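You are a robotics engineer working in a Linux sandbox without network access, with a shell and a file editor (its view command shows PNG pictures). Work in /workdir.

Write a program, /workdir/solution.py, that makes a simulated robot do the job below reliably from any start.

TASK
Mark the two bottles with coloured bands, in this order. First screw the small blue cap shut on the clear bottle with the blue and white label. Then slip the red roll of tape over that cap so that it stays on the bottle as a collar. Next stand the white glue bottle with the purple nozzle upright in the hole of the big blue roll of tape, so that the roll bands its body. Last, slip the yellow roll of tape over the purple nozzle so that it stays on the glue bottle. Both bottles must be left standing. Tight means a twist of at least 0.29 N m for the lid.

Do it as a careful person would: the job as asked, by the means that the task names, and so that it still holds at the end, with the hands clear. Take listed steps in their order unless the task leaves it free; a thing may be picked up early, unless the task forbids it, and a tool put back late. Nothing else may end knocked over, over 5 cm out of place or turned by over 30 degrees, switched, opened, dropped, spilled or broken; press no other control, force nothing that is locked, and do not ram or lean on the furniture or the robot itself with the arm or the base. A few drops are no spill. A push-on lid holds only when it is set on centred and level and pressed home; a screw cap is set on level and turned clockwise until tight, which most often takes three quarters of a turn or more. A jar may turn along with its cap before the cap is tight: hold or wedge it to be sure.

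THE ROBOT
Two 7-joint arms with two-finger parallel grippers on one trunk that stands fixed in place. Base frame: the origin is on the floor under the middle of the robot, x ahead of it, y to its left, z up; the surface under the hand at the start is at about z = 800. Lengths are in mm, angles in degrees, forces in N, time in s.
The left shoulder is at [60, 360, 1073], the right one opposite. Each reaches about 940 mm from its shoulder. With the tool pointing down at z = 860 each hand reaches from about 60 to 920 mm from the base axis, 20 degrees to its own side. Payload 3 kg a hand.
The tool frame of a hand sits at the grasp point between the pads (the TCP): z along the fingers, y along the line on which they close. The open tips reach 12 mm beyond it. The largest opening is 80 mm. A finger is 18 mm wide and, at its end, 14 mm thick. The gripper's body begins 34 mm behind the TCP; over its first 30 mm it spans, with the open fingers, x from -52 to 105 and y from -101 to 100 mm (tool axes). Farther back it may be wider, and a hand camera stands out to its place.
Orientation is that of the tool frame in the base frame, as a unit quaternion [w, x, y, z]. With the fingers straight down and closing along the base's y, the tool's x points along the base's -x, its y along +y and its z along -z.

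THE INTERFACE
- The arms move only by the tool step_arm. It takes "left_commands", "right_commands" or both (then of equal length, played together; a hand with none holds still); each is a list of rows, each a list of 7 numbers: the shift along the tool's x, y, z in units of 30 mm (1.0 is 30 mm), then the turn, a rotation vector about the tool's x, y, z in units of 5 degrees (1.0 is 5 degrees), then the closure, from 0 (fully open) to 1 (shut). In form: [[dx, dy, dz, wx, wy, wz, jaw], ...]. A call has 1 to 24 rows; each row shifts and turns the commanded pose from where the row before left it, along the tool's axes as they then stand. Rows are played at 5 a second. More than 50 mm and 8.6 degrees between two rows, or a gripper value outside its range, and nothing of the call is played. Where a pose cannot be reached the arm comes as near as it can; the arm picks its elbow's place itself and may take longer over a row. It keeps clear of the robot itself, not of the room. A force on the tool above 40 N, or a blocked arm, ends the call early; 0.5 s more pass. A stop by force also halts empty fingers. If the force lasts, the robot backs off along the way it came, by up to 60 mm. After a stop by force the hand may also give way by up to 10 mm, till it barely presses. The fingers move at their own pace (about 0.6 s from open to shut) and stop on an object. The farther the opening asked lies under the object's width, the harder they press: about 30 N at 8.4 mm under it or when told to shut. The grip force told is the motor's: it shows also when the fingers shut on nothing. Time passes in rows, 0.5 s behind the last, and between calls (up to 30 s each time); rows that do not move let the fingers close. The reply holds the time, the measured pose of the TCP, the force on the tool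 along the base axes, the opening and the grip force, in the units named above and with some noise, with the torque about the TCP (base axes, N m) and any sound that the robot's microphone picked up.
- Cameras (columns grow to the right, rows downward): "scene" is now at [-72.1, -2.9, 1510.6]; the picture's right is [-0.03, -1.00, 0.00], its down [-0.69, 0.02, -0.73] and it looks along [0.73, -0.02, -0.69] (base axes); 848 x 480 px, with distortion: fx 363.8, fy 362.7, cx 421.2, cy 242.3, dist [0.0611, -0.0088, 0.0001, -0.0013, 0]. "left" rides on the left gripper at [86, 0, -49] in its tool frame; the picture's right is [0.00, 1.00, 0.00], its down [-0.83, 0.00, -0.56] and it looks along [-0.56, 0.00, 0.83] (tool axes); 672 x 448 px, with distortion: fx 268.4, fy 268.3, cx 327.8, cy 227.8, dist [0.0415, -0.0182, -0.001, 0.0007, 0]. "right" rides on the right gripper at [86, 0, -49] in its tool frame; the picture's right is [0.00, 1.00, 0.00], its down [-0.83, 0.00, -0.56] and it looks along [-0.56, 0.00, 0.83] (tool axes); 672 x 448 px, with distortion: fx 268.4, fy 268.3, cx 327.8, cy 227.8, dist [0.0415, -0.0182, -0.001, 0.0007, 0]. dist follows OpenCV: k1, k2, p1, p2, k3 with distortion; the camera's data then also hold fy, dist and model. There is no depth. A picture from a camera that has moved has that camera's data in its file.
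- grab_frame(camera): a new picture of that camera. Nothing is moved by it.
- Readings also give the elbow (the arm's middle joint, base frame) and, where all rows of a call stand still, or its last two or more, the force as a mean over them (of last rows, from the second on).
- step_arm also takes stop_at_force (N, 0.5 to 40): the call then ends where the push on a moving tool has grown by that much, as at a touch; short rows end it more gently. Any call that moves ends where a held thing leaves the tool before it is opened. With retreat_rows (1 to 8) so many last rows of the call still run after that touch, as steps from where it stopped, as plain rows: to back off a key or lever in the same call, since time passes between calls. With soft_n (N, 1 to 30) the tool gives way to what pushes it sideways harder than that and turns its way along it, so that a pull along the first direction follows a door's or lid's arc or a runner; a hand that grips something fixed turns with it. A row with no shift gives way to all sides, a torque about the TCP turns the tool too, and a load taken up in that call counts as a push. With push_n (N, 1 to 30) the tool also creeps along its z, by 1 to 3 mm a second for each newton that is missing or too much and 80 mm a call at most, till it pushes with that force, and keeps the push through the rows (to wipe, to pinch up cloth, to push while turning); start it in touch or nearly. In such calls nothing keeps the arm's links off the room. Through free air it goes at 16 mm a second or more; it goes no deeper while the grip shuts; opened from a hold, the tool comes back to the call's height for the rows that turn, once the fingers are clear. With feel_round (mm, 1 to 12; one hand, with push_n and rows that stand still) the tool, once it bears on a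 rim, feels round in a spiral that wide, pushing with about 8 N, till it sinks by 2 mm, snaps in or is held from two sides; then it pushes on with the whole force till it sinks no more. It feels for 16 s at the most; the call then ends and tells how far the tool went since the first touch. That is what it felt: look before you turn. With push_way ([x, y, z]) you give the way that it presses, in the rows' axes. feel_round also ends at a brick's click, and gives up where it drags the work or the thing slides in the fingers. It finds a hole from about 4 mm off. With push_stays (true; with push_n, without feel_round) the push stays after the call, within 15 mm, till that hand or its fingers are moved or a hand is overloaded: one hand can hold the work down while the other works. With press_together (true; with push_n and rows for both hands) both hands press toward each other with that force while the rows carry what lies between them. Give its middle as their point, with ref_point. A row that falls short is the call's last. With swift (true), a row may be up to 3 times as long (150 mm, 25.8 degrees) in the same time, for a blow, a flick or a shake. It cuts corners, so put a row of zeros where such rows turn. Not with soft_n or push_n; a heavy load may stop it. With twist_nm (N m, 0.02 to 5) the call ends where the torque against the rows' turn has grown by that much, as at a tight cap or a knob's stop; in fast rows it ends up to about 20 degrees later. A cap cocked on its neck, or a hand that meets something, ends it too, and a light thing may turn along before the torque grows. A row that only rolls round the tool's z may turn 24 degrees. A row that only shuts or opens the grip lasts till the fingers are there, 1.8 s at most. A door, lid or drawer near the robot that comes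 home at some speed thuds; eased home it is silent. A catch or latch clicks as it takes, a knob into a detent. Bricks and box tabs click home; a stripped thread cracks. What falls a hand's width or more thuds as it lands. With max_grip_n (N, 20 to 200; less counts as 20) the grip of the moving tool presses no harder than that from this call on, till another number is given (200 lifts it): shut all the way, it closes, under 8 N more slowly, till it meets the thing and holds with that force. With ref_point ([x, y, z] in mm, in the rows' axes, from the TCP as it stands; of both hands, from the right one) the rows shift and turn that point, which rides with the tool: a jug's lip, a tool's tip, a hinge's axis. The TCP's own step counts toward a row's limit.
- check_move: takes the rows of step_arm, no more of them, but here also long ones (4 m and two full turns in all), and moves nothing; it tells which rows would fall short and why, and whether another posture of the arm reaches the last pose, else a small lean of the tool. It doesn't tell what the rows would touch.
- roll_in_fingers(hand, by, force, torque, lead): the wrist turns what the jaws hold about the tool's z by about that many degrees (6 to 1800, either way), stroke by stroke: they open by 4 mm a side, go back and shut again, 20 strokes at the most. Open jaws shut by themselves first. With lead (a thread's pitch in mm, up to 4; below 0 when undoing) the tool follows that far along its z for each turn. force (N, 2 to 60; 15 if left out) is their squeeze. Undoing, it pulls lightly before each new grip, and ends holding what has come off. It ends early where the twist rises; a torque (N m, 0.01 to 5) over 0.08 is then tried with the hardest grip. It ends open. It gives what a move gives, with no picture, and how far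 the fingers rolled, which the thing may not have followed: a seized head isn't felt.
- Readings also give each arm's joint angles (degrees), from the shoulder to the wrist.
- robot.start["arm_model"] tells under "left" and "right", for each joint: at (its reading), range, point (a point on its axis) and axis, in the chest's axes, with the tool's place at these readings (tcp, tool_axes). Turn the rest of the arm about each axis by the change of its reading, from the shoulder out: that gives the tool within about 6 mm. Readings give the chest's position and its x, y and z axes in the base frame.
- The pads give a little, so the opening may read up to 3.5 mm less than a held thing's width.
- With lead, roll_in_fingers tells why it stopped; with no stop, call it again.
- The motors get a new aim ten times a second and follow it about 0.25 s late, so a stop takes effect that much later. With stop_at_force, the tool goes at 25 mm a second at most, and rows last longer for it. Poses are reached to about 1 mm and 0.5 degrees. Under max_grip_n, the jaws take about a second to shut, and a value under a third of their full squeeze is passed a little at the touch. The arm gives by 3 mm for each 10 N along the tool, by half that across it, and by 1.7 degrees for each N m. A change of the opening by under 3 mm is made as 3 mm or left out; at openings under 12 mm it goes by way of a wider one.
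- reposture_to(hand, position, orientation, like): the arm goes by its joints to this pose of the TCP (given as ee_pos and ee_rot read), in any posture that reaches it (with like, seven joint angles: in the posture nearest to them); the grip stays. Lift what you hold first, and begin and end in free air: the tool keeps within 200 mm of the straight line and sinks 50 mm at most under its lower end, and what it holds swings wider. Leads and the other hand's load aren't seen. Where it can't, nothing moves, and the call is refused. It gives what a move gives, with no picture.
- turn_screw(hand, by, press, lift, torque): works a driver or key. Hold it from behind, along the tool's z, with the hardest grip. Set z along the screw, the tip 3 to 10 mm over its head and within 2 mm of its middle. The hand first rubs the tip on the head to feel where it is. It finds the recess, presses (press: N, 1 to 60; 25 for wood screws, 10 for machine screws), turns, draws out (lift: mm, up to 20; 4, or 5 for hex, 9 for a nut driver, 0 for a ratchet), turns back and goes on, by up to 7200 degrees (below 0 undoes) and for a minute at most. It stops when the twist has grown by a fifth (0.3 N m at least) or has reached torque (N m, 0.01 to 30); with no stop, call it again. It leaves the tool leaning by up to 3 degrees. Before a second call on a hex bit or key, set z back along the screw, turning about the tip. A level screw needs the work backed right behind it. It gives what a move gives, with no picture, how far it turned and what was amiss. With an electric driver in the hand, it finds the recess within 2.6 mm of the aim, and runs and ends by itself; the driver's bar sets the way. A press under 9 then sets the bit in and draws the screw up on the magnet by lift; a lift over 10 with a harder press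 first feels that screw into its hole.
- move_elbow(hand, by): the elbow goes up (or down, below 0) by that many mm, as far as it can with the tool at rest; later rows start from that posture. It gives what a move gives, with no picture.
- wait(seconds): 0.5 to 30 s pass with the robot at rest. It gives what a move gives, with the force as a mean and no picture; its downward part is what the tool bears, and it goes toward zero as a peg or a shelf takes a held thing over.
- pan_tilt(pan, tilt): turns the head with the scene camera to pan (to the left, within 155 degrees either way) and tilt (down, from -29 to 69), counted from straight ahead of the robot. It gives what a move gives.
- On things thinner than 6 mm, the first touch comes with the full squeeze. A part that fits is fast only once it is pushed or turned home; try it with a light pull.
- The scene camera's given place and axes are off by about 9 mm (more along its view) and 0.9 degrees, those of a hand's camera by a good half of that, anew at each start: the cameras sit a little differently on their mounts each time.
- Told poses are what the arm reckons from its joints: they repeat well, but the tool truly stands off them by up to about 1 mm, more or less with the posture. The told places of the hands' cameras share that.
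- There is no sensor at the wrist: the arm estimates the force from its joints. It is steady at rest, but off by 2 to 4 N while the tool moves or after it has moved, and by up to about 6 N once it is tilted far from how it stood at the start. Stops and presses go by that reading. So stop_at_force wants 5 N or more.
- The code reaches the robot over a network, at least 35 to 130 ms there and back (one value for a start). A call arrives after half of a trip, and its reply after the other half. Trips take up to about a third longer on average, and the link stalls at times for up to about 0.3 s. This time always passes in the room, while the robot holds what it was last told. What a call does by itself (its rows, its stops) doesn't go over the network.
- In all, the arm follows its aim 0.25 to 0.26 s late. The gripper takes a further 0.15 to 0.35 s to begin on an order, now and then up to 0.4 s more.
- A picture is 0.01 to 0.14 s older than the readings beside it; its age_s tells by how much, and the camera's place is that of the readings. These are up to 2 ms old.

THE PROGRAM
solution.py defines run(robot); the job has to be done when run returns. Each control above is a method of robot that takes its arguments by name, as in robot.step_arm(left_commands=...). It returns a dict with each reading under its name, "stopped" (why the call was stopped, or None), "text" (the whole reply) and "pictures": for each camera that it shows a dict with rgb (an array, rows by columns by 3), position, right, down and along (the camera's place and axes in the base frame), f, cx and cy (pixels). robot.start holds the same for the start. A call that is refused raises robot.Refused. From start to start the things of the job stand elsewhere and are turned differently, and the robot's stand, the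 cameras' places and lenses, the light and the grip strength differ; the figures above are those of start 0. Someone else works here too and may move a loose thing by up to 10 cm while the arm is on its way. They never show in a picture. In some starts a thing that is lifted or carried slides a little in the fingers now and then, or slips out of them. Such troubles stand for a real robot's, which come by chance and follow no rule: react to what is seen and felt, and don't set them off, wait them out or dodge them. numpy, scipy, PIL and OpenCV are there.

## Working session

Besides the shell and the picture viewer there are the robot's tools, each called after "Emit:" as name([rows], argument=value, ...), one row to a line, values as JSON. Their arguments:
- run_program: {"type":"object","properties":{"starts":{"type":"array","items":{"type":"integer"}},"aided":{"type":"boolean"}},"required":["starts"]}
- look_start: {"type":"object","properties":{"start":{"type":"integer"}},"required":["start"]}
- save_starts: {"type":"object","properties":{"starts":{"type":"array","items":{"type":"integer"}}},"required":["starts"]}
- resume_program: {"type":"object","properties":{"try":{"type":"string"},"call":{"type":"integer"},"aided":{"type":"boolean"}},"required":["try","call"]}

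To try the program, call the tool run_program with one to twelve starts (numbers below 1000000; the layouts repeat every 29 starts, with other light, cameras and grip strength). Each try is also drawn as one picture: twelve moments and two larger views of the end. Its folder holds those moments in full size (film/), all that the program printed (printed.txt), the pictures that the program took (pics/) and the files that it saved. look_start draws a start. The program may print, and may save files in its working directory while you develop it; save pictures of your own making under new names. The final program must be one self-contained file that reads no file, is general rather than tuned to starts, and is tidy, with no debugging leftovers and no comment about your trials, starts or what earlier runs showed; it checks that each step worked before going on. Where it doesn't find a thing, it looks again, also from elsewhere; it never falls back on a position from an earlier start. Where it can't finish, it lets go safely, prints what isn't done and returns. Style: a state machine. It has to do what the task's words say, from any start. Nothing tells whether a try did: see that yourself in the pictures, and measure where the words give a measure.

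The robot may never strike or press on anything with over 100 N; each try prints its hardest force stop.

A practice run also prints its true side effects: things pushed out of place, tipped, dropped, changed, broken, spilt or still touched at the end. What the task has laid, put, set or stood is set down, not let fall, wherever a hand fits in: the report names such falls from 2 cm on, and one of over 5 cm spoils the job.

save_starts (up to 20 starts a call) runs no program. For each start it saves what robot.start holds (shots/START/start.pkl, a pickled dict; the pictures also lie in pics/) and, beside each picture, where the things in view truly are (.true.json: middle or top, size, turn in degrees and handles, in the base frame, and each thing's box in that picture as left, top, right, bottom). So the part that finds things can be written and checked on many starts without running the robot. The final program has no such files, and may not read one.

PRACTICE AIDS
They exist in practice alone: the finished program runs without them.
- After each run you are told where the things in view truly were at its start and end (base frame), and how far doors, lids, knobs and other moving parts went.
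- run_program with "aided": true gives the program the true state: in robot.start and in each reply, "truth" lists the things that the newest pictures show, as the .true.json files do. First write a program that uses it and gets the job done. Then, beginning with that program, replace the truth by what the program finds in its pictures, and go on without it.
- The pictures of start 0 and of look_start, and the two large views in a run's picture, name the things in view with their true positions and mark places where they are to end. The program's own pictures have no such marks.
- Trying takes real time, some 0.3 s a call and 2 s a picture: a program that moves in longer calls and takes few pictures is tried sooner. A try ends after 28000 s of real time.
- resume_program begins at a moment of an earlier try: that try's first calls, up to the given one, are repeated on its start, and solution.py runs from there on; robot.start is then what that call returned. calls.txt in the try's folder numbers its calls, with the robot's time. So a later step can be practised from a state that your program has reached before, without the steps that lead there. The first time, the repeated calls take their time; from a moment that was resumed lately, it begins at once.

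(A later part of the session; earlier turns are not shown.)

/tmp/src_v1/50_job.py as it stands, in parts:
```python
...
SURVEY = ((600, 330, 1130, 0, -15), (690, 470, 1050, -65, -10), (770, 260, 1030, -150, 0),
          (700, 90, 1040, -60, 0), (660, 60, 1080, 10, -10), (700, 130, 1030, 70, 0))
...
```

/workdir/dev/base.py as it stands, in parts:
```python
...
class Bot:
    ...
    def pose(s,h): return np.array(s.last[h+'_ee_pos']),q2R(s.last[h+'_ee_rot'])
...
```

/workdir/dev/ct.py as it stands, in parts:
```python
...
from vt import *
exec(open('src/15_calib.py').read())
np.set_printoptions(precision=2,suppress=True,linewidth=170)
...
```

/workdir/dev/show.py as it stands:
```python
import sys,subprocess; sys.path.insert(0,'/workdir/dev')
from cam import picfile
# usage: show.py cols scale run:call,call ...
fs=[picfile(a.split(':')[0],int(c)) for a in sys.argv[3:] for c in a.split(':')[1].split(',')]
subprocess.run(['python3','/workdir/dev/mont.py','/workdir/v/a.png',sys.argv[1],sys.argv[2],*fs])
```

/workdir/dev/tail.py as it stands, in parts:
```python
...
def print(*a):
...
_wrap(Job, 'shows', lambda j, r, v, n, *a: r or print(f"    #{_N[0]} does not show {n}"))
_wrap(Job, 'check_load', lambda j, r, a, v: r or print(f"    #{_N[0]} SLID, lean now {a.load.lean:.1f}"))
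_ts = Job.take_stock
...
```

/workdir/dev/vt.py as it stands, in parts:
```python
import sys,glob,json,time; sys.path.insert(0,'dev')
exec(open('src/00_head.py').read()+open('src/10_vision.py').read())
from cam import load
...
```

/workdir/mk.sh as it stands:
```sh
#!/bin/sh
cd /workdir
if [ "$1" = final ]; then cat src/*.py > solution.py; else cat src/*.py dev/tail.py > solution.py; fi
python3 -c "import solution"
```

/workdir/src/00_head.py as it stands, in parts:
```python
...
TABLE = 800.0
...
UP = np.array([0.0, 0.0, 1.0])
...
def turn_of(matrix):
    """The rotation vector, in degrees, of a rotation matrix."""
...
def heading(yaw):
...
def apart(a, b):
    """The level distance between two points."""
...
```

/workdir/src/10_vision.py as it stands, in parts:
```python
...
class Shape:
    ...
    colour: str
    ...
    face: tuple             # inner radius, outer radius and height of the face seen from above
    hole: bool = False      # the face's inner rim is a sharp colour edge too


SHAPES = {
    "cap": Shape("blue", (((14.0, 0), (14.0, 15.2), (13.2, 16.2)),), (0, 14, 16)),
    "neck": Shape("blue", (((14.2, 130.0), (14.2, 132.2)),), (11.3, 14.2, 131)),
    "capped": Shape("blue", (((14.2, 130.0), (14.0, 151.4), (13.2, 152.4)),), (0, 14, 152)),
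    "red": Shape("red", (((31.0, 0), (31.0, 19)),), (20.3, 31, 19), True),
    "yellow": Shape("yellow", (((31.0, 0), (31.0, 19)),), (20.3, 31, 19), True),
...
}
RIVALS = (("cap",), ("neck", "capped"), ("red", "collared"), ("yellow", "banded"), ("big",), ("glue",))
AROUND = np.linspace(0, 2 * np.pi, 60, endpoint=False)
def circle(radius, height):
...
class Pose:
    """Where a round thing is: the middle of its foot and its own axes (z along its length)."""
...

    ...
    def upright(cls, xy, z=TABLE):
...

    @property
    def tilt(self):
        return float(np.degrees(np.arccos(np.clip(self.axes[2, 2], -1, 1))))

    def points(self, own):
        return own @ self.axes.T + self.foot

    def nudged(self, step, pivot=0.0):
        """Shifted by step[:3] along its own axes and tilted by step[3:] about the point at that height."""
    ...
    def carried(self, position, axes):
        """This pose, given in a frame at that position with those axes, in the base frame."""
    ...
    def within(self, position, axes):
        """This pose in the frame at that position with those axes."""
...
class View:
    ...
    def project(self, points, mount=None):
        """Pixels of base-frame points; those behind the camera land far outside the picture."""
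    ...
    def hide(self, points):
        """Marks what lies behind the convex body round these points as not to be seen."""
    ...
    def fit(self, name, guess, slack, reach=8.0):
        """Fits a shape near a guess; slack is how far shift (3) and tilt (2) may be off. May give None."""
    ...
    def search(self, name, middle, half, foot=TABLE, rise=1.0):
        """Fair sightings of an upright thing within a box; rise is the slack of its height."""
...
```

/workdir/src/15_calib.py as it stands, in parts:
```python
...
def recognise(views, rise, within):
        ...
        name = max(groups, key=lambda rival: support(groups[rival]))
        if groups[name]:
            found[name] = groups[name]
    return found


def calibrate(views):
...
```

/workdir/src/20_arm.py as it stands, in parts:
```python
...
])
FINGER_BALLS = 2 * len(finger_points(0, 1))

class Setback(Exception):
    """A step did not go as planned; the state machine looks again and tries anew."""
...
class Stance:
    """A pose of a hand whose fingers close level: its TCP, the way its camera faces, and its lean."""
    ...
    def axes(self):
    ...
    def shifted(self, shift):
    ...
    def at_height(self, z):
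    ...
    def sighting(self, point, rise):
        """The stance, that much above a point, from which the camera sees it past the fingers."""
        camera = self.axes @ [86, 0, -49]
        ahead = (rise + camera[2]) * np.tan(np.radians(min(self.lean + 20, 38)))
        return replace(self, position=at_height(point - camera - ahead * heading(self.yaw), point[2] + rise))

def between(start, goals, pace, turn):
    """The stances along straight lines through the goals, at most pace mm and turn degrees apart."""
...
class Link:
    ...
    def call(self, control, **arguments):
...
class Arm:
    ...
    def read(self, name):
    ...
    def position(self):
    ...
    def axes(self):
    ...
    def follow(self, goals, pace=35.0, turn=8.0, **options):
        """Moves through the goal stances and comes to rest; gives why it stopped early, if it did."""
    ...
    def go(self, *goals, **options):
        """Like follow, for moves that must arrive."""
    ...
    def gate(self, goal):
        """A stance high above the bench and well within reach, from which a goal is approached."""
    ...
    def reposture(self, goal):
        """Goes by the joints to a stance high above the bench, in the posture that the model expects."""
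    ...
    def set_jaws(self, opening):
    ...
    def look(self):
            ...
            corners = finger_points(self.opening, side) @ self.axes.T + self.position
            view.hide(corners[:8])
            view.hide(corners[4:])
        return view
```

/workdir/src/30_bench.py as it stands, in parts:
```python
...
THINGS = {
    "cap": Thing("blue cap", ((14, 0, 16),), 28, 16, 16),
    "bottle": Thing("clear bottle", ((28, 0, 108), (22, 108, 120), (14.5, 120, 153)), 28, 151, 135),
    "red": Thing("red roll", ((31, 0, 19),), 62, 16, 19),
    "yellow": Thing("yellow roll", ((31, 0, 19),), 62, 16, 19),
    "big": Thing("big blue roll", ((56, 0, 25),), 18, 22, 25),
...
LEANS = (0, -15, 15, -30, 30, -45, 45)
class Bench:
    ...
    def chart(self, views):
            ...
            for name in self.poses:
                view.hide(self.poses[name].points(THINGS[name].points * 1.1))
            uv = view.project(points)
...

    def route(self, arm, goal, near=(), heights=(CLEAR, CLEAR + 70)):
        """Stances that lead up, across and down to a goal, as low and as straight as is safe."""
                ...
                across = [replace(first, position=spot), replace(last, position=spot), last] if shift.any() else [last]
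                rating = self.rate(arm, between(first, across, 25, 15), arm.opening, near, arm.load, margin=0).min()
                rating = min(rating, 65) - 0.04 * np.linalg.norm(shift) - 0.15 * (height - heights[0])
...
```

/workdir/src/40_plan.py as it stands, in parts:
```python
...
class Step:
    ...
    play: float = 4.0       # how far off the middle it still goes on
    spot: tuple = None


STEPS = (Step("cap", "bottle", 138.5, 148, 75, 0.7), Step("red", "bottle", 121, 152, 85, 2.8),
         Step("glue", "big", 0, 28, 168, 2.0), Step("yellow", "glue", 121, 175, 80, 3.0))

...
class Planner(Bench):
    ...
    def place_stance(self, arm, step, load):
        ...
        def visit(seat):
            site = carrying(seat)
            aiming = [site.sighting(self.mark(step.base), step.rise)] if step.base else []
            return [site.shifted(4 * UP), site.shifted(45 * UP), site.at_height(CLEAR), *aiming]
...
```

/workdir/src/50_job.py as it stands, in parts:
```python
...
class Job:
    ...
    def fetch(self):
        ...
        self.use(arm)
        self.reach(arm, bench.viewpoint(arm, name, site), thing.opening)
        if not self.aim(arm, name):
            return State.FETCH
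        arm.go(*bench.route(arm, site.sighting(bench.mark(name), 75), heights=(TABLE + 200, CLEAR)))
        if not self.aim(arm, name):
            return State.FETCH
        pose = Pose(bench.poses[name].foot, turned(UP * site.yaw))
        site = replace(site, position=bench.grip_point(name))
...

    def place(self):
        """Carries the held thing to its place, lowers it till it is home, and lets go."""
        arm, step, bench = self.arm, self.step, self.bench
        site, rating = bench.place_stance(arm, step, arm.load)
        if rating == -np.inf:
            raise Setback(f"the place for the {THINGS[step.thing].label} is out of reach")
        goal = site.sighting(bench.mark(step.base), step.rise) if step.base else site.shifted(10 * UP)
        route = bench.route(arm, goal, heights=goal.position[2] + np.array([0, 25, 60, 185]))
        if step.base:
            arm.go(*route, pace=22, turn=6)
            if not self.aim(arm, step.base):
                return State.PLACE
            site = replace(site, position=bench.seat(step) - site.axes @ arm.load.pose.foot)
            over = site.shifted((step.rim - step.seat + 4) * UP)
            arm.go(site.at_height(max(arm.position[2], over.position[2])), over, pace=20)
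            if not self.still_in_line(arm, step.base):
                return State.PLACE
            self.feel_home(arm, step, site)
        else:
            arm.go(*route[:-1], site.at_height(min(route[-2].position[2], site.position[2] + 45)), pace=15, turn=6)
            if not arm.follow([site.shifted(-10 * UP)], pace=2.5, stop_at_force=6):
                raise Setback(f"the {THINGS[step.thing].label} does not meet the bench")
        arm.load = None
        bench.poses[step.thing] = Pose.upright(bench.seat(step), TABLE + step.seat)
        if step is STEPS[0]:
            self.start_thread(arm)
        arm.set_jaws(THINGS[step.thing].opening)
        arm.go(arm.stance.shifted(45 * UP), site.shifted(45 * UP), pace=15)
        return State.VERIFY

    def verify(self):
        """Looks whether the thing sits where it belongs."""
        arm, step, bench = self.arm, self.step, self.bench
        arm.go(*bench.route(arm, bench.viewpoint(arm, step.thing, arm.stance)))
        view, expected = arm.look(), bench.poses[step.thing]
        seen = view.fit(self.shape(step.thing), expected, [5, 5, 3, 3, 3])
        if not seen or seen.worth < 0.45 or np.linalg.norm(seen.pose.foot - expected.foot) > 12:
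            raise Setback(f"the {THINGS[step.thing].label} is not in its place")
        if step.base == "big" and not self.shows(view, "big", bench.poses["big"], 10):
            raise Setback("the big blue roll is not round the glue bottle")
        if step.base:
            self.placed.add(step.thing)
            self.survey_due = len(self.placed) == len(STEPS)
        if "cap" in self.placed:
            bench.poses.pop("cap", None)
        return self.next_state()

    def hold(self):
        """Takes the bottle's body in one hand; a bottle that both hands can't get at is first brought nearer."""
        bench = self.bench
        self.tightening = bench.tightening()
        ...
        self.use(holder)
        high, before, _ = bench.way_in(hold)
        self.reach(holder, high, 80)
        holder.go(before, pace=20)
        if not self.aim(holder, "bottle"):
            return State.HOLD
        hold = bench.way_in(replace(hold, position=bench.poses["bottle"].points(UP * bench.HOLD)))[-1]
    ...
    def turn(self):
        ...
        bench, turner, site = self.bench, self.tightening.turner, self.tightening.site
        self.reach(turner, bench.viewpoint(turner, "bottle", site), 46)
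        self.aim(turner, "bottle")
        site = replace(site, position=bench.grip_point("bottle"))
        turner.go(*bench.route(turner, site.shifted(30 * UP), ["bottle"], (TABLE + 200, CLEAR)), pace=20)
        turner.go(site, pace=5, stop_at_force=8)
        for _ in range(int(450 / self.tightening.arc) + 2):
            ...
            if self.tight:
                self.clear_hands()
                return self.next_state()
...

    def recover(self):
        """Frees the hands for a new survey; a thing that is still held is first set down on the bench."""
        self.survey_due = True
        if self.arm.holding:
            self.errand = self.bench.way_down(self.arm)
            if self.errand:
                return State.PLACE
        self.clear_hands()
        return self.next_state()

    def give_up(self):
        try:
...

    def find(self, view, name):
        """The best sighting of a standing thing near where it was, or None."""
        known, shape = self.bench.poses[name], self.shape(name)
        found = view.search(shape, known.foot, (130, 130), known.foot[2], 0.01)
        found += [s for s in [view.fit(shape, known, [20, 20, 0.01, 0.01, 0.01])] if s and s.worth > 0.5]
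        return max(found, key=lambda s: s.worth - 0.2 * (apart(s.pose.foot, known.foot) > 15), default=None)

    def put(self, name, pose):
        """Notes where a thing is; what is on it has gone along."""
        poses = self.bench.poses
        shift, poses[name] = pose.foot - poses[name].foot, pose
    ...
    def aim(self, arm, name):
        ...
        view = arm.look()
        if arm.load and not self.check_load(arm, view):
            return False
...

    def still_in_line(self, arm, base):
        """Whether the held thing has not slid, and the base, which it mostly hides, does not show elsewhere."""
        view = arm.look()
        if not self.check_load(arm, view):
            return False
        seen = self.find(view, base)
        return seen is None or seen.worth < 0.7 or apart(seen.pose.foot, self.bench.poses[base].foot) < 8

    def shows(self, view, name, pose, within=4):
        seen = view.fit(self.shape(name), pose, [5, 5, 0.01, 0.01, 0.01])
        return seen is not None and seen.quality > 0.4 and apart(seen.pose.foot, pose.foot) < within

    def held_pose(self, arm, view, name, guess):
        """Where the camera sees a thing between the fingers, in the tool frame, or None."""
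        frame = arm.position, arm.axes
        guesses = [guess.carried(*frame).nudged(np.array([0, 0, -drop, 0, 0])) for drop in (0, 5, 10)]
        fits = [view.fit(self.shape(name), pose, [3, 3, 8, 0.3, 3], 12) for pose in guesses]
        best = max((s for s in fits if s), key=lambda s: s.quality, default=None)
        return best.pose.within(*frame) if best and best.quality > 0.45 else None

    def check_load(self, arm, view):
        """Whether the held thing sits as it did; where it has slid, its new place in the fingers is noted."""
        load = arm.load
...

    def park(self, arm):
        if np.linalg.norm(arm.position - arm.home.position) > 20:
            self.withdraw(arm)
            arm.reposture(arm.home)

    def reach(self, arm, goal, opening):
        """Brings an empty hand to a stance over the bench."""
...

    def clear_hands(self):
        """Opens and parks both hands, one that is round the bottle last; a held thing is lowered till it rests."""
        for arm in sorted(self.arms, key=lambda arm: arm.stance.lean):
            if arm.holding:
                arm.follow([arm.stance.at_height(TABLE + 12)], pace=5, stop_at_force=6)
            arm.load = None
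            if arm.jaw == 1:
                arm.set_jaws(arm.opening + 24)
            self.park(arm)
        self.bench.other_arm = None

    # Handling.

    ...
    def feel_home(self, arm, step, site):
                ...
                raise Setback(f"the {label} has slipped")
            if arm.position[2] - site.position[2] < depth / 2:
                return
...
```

View /workdir/v/a.png

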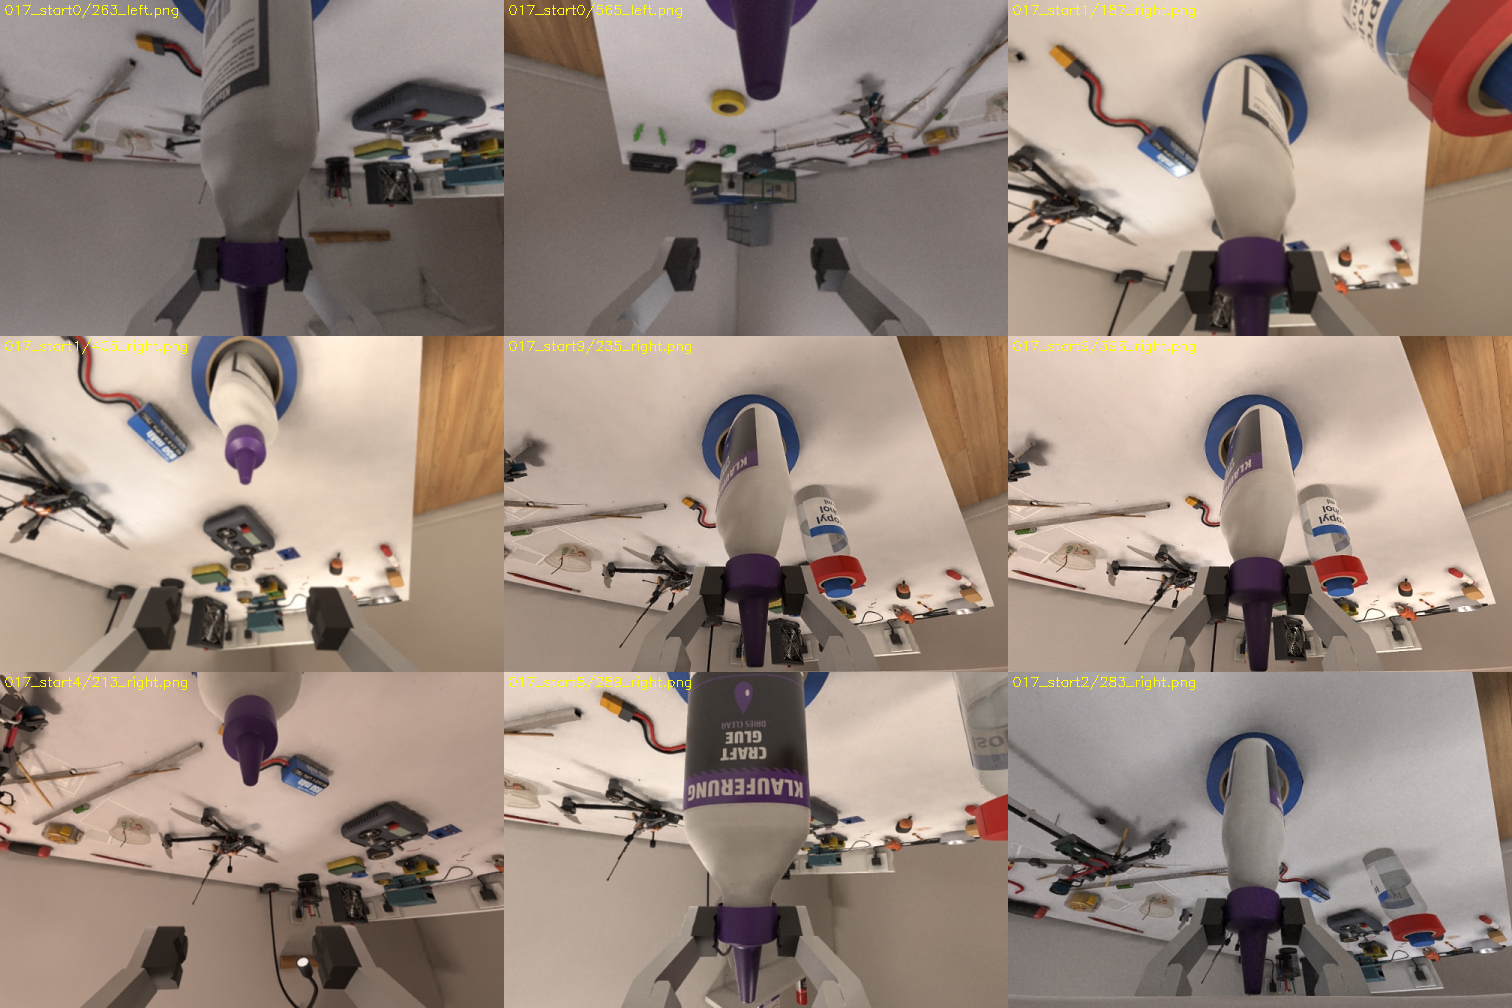

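```bash
cd /workdir && cat > dev/ed.py <<'E'
def sub(path, old, new):
    path='/workdir/'+path
    s=open(path).read(); assert s.count(old)==1, (path, old, s.count(old)); open(path,'w').write(s.replace(old,new))
def method(path, name, new):
    """replace a method (4-space indented def) by new text"""
    import re
    path='/workdir/'+path; s=open(path).read()
    m=re.search(r'^    def '+name+r'\(.*?\n(?=\n    (def |@|# )|\n\n\S|\Z)', s, re.S|re.M); assert m,(path,name)
    open(path,'w').write(s[:m.start()]+new+s[m.end():])
E
python3 - <<'E'
import sys; sys.path.insert(0,'/workdir/dev')
from ed import *
method('src/10_vision.py','hide','''    def without(self, points):
        """This view with what lies behind the convex body round these points marked as not to be seen."""
        view = copy(self)
        view.hidden = self.hidden.copy()
        hull = cv2.convexHull(np.round(self.project(points)).astype(np.int32))
        cv2.fillConvexPoly(view.hidden, hull, 255)
        cv2.polylines(view.hidden, [hull], True, 255, 5)
        return view
''')
sub('src/10_vision.py','''    hole: bool = False      # the face's inner rim is a sharp colour edge too
''','''    hole: bool = False      # the face's inner rim is a sharp colour edge too

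    @property
    def points(self):
        return np.vstack([circle(*c) for piece in self.pieces for c in piece])
''')
sub('src/10_vision.py','("big",), ("glue",))','("glue",), ("big",))')
sub('src/20_arm.py','''            view.hide(corners[:8])
            view.hide(corners[4:])
''','''            view = view.without(corners[:8]).without(corners[4:])
''')
sub('src/20_arm.py','''        camera = self.axes @ [86, 0, -49]
        ahead = (rise + camera[2]) * np.tan(np.radians(min(self.lean + 20, 38)))
''','''        camera = self.axes @ CAMERA
        ahead = (rise + camera[2]) * np.tan(np.radians(np.clip(38, self.lean + 11, self.lean + 20)))
''')
sub('src/20_arm.py','''FINGER_BALLS =''','''CAMERA = np.array([86.0, 0.0, -49.0])
FINGER_BALLS =''')
sub('src/20_arm.py','''    @property
    def holding(self):
        return self.load is not None and self.opening > 3
''','''    @property
    def holding(self):
        """Whether the fingers still have their load where they took it."""
        return self.load is not None and self.opening > THINGS[self.load.name].width - 6
''')
sub('src/30_bench.py','''                view.hide(self.poses[name].points(THINGS[name].points * 1.1))''','''                view = view.without(self.poses[name].points(THINGS[name].points * 1.1))''')
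sub('src/15_calib.py','''        if groups[name]:
            found[name] = groups[name]
''','''        if groups[name]:
            found[name] = groups[name]
        if name == "glue" and groups[name]:
            views = [view.without(groups[name][-1].pose.points(THINGS["glue"].points)) for view in views]
''')
sub('src/40_plan.py','''    spot: tuple = None
''','''    aside: float = 0.0      # how far to the side it is held for aiming, where it would hide the base
    spot: tuple = None
''')
sub('src/40_plan.py','Step("glue", "big", 0, 28, 168, 2.0)','Step("glue", "big", 0, 28, 134, 2.0, 112)')
method('src/40_plan.py','viewpoint','''    def best_views(self, arm, name, stances, like):
        """Up to three unlike stances from which the camera sees a thing, the one most like a given stance first."""
        cameras = np.array([s.position + s.axes @ CAMERA for s in stances])
        lines = np.linspace(cameras, self.mark(name), 12, axis=1)
        others = set(self.poses) - {name, arm.load and arm.load.name}
        blocked = self.gap(np.dstack([lines, np.full(lines.shape[:2], 12)]), others).min(1) < 0
        unlike = [np.hypot(s.yaw - like.yaw, s.lean - like.lean) + apart(s.position, arm.position) / 15 for s in stances]
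        ratings = self.rate(arm, stances, 80, load=arm.load) - 30 * blocked - 0.7 * np.array(unlike)
        best = []
        while len(best) < 3 and ratings.max() > -np.inf:
            best.append(stances[np.argmax(ratings)])
            ratings[np.linalg.norm(cameras - cameras[np.argmax(ratings)], axis=1) < 70] = -np.inf
        return best

    def viewpoints(self, arm, name, like):
        """Stances above all things from which an empty hand sees one."""
        mark = self.mark(name)
        rise = max(CLEAR - mark[2], 100)
        stances = [Stance(mark, yaw, lean).sighting(mark, rise) for yaw in arm.yaws for lean in LEANS]
        return self.best_views(arm, name, stances, like)

    def aiming_points(self, arm, step, site):
        """Stances from which a hand with a load sees its base."""
        stances = [replace(site, yaw=yaw).sighting(self.mark(step.base), step.rise).shifted(aside * heading(yaw + 90))
                   for yaw in arm.yaws for aside in {-step.aside, step.aside}]
        return self.best_views(arm, step.base, stances, site)
''')
sub('src/40_plan.py','step.rise)] if step.base else []','step.rise)] if step.base and not step.aside else []')

sub('src/50_job.py','''        self.reach(arm, bench.viewpoint(arm, name, site), thing.opening)
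        if not self.aim(arm, name):
            return State.FETCH
        arm.go(*bench.route(arm, site.sighting(bench.mark(name), 75), heights=(TABLE + 200, CLEAR)))
        if not self.aim(arm, name):
            return State.FETCH
''','''        self.enter(arm, site, thing.opening)
        if not self.aim(arm, name, bench.viewpoints(arm, name, site)):
            return State.FETCH
        if not self.aim(arm, name, [site.sighting(bench.mark(name), 75)]):
            return State.FETCH
''')
method('src/50_job.py','place','''    def place(self):
        """Carries the held thing to its place, lowers it till it is home, and lets go."""
        arm, step, bench = self.arm, self.step, self.bench
        site, rating = bench.place_stance(arm, step, arm.load)
        if rating == -np.inf:
            raise Setback(f"the place for the {THINGS[step.thing].label} is out of reach")
        if step.base:
            if not self.aim(arm, step.base, bench.aiming_points(arm, step, site)):
                return State.PLACE
            site = replace(site, position=bench.seat(step) - site.axes @ arm.load.pose.foot)
            over = site.shifted((step.rim - step.seat + 4) * UP)
            height = max(arm.position[2], over.position[2])
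            arm.go(arm.stance.at_height(height), site.at_height(height), over, pace=15)
            if not self.still_in_line(arm, step.base):
                return State.PLACE
            self.feel_home(arm, step, site)
        else:
            self.travel(arm, site.at_height(np.clip(arm.position[2], site.position[2] + 12, site.position[2] + 40)))
            if not arm.follow([site.shifted(-10 * UP)], pace=2.5, stop_at_force=6) or not arm.holding:
                raise Setback(f"the {THINGS[step.thing].label} did not meet the bench")
        arm.load = None
        bench.poses[step.thing] = Pose.upright(bench.seat(step), TABLE + step.seat)
        if step is STEPS[0]:
            self.start_thread(arm)
        arm.set_jaws(THINGS[step.thing].opening)
        arm.go(arm.stance.shifted(45 * UP), site.shifted(45 * UP), pace=15)
        return State.VERIFY
''')
method('src/50_job.py','verify','''    def verify(self):
        """Looks whether the thing sits where it belongs."""
        arm, step, bench = self.arm, self.step, self.bench
        expected = bench.poses[step.thing]
        for stance in bench.viewpoints(arm, step.thing, arm.stance):
            self.travel(arm, stance)
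            seen = arm.look().fit(self.shape(step.thing), expected, [5, 5, 3, 3, 3])
            if seen and seen.worth > 0.45 and np.linalg.norm(seen.pose.foot - expected.foot) < 12:
                break
        else:
            raise Setback(f"the {THINGS[step.thing].label} is not in its place")
        if step.base == "big" and not self.aim(arm, "big", bench.viewpoints(arm, "big", arm.stance)):
            raise Setback("the big blue roll is not round the glue bottle")
        if step.base:
            self.placed.add(step.thing)
            self.survey_due = len(self.placed) == len(STEPS)
        if "cap" in self.placed:
            bench.poses.pop("cap", None)
        return self.next_state()
''')
sub('src/50_job.py','''        high, before, _ = bench.way_in(hold)
        self.reach(holder, high, 80)
        holder.go(before, pace=20)
        if not self.aim(holder, "bottle"):
''','''        high, before, _ = bench.way_in(hold)
        self.enter(holder, high, 80)
        self.travel(holder, high)
        if not self.aim(holder, "bottle", [before]):
''')
sub('src/50_job.py','''        self.reach(turner, bench.viewpoint(turner, "bottle", site), 46)
        self.aim(turner, "bottle")
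        site = replace(site, position=bench.grip_point("bottle"))
        turner.go(*bench.route(turner, site.shifted(30 * UP), ["bottle"], (TABLE + 200, CLEAR)), pace=20)
''','''        self.enter(turner, site, 46)
        self.aim(turner, "bottle", bench.viewpoints(turner, "bottle", site))
        site = replace(site, position=bench.grip_point("bottle"))
        self.travel(turner, site.shifted(30 * UP))
''')
method('src/50_job.py','recover','''    def recover(self):
        """Frees the hands for a new survey; a thing that is still held is first set down on the bench."""
        first, self.survey_due = not self.survey_due, True
        self.link.call("wait", seconds=1.0)
        if first and self.arm.holding:
            self.errand = self.bench.way_down(self.arm)
            if self.errand:
                return State.PLACE
        self.clear_hands()
        return self.next_state()
''')
method('src/50_job.py','find','''    def find(self, view, name):
        """The best sighting of a standing thing near where it was, or None."""
        poses, shape = self.bench.poses, self.shape(name)
        known = poses[name]
        if name == "big" and not (self.arm.load and self.arm.load.name == "glue"):
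            view = view.without(poses["glue"].points(THINGS["glue"].points))
        found = view.search(shape, known.foot, (130, 130), known.foot[2], 0.01)
        found += [s for s in [view.fit(shape, known, [20, 20, 0.01, 0.01, 0.01])] if s and s.worth > 0.5]
        return max(found, key=lambda s: s.worth - 0.2 * (apart(s.pose.foot, known.foot) > 15), default=None)
''')
method('src/50_job.py','aim','''    def aim(self, arm, name, stances):
        """Looks for a thing from one stance after another; tells whether all is still as the plan has it."""
        for stance in stances:
            self.travel(arm, stance)
            view = arm.look()
            if arm.load and not self.check_load(arm, view, name):
                return False
            seen = self.find(self.past_load(arm, view), name)
            if seen:
                off = apart(seen.pose.foot, self.bench.poses[name].foot)
                self.put(name, seen.pose)
                return off < 8
        raise Setback(f"the {THINGS[name].label} is not in sight")
''')
method('src/50_job.py','still_in_line','''    def still_in_line(self, arm, base):
        """Whether the held thing has not slid, and the base, which it mostly hides, does not show elsewhere."""
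        view = arm.look()
        if not self.check_load(arm, view, base):
            return False
        seen = self.find(self.past_load(arm, view), base)
        return seen is None or seen.worth < 0.7 or apart(seen.pose.foot, self.bench.poses[base].foot) < 8

    @staticmethod
    def past_load(arm, view):
        if arm.load is None:
            return view
        return view.without(arm.load.seen.carried(arm.position, arm.axes).points(THINGS[arm.load.name].points))
''')
method('src/50_job.py','check_load','''    def check_load(self, arm, view, base):
        """Whether the held thing sits as it did; where it has slid, its new place in the fingers is noted."""
        load, behind = arm.load, SHAPES[self.shape(base)]
        thing = THINGS[load.name]
        if behind.colour == SHAPES[load.name].colour:
            view = view.without(self.bench.poses[base].points(behind.points))
        seen = self.held_pose(arm, view, load.name, load.seen) if arm.holding else None
        if seen is None:
            raise Setback(f"the {thing.label} has slipped")
        slid = np.linalg.norm(seen.points(UP * thing.grip) - load.seen.points(UP * thing.grip))
        if slid < 2.2 and np.linalg.norm(turn_of(load.seen.axes.T @ seen.axes)) < 4:
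            return True
        load.pose, load.seen = load.pose.within(load.seen.foot, load.seen.axes).carried(seen.foot, seen.axes), seen
        return False
''')
method('src/50_job.py','park','''    def park(self, arm):
        if np.linalg.norm(arm.position - arm.home.position) > 20:
            self.withdraw(arm)
            arm.reposture(arm.home)
        arm.jaw = 0.0
''')
method('src/50_job.py','reach','''    def enter(self, arm, goal, opening):
        """Brings an empty hand high over the bench, in the posture and with the opening for a goal."""
        self.withdraw(arm)
        arm.reposture(arm.gate(goal))
        arm.jaw = 1 - opening / 80

    def travel(self, arm, goal):
        """Moves a hand to a stance by a free way; with a load, it goes gently and keeps low."""
        if arm.load is None:
            arm.go(*self.bench.route(arm, goal, (TABLE + 200, CLEAR, CLEAR + 70)), pace=30)
        else:
            heights = goal.position[2] + np.array([0, 25, 60, 185])
            arm.go(*self.bench.route(arm, goal, heights), pace=22 if THINGS[arm.load.name].height < 50 else 14, turn=6)
''')
method('src/50_job.py','clear_hands','''    def clear_hands(self):
        """Opens and parks both hands, one that is round the bottle last; a held thing is lowered till it rests."""
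        for arm in sorted(self.arms, key=lambda arm: arm.stance.lean):
            if arm.jaw == 1 and arm.opening > 3:
                if arm.load:
                    lowest = min(TABLE + THINGS[arm.load.name].grip - 3, arm.position[2])
                    arm.follow([arm.stance.at_height(lowest)], pace=2.5, stop_at_force=5)
                arm.set_jaws(max(arm.opening + 24, 54))
            arm.load = None
            self.park(arm)
        self.bench.other_arm = None
''')
sub('src/30_bench.py','def route(self, arm, goal, near=(), heights=(CLEAR, CLEAR + 70)):','def route(self, arm, goal, heights):')
sub('src/30_bench.py','between(first, across, 25, 15), arm.opening, near, arm.load, margin=0)','between(first, across, 25, 15), arm.opening, load=arm.load, margin=0)')
sub('dev/tail.py',"lambda j, r, a, v: r or print","lambda j, r, a, v, b: r or print")
E
./mk.sh; python3 dev/show.py 2 1.0 017_start8:42,44,50,56
```

```text
(no output)
```

View /workdir/v/a.png

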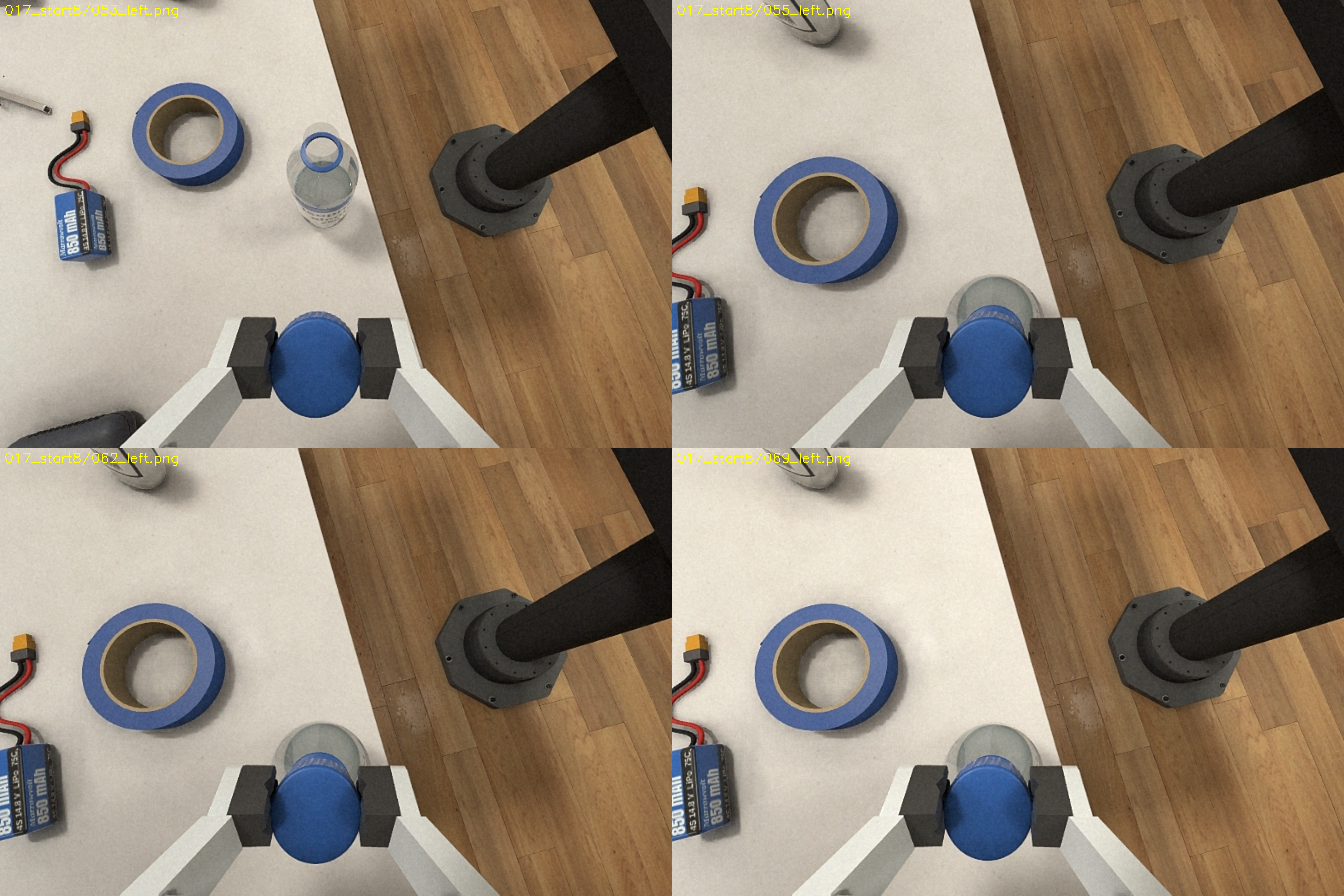

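```bash
cd /workdir && python3 - <<'E'
import sys; sys.path.insert(0,'/workdir/dev')
from ed import *
method('src/50_job.py','held_pose','''    def held_pose(self, arm, view, name, guess):
        """Where the camera sees a thing between the fingers, in the tool frame, or None."""
        frame = arm.position, arm.axes
        guess = guess.carried(*frame)
        fits = [view.fit(self.shape(name), guess.nudged(np.array([0, 0, -drop, 0, 0])), [2, 3, 8, 0.3, 3], 12)
                for drop in (0, 5, 10)]
        best = max((s for s in fits if s and s.quality > 0.45), default=None,
                   key=lambda s: s.quality - 0.015 * np.linalg.norm(s.pose.foot - guess.foot))
        return best and best.pose.within(*frame)
''')
sub('src/50_job.py','site.position[2] < depth / 2:','site.position[2] < min(0.68 * depth, 12):')
E
./mk.sh; cat > dev/sum.py <<'E'
import sys,glob,re
for d in sorted(glob.glob(f'/workdir/runs/{sys.argv[1]}_start*'),key=lambda d:int(d.split('start')[1])):
    L=open(d+'/log.txt').read().splitlines(); print('==',d.split('/')[-1])
    last=''
    for i,l in enumerate(L):
        if re.match(r'(SURVEY|FETCH|PLACE|VERIFY|HOLD|TURN|RECOVER|GIVE_UP|RIGHT):',l):
            h=[x for x in L[max(0,i-3):i] if 'HELD' in x or ' stop at' in x]
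            print('  ',l[:75].replace('did not arrive: stopped in','').replace('hand','h'),'|',' '.join(re.sub(r' +',' ',x.split('stopped')[0]) for x in h)[:130])
        elif 'SLID' in l: print('  ',re.sub(r' +',' ',L[i-1])[:80],l.strip())
        elif 'HELD' in l and 'left the tool' not in L[min(i+1,len(L)-1)]:
            v=[float(x) for x in re.search(r'\[(.*?)\]',l).group(1).split()]
            if abs(v[2])>1.8 and 'bottle' not in l or max(map(abs,v))>3.5 or int(re.search(r'tilt (\d+)',l).group(1))>2: print('  ',re.sub(r' +',' ',l))
        elif re.search(r'find \w+ off (\d\d+)',l): print('  ',l.strip()[:70])
        elif 'sound' in l: print('  ',l.strip()[:90])
    print('   hops',sum(' stop at' in l and 'stopped' not in l for l in L),'twists',[l.split()[4] for l in L if ' stroke ' in l][-1:],L[-1])
E
```

```text
(no output)
```

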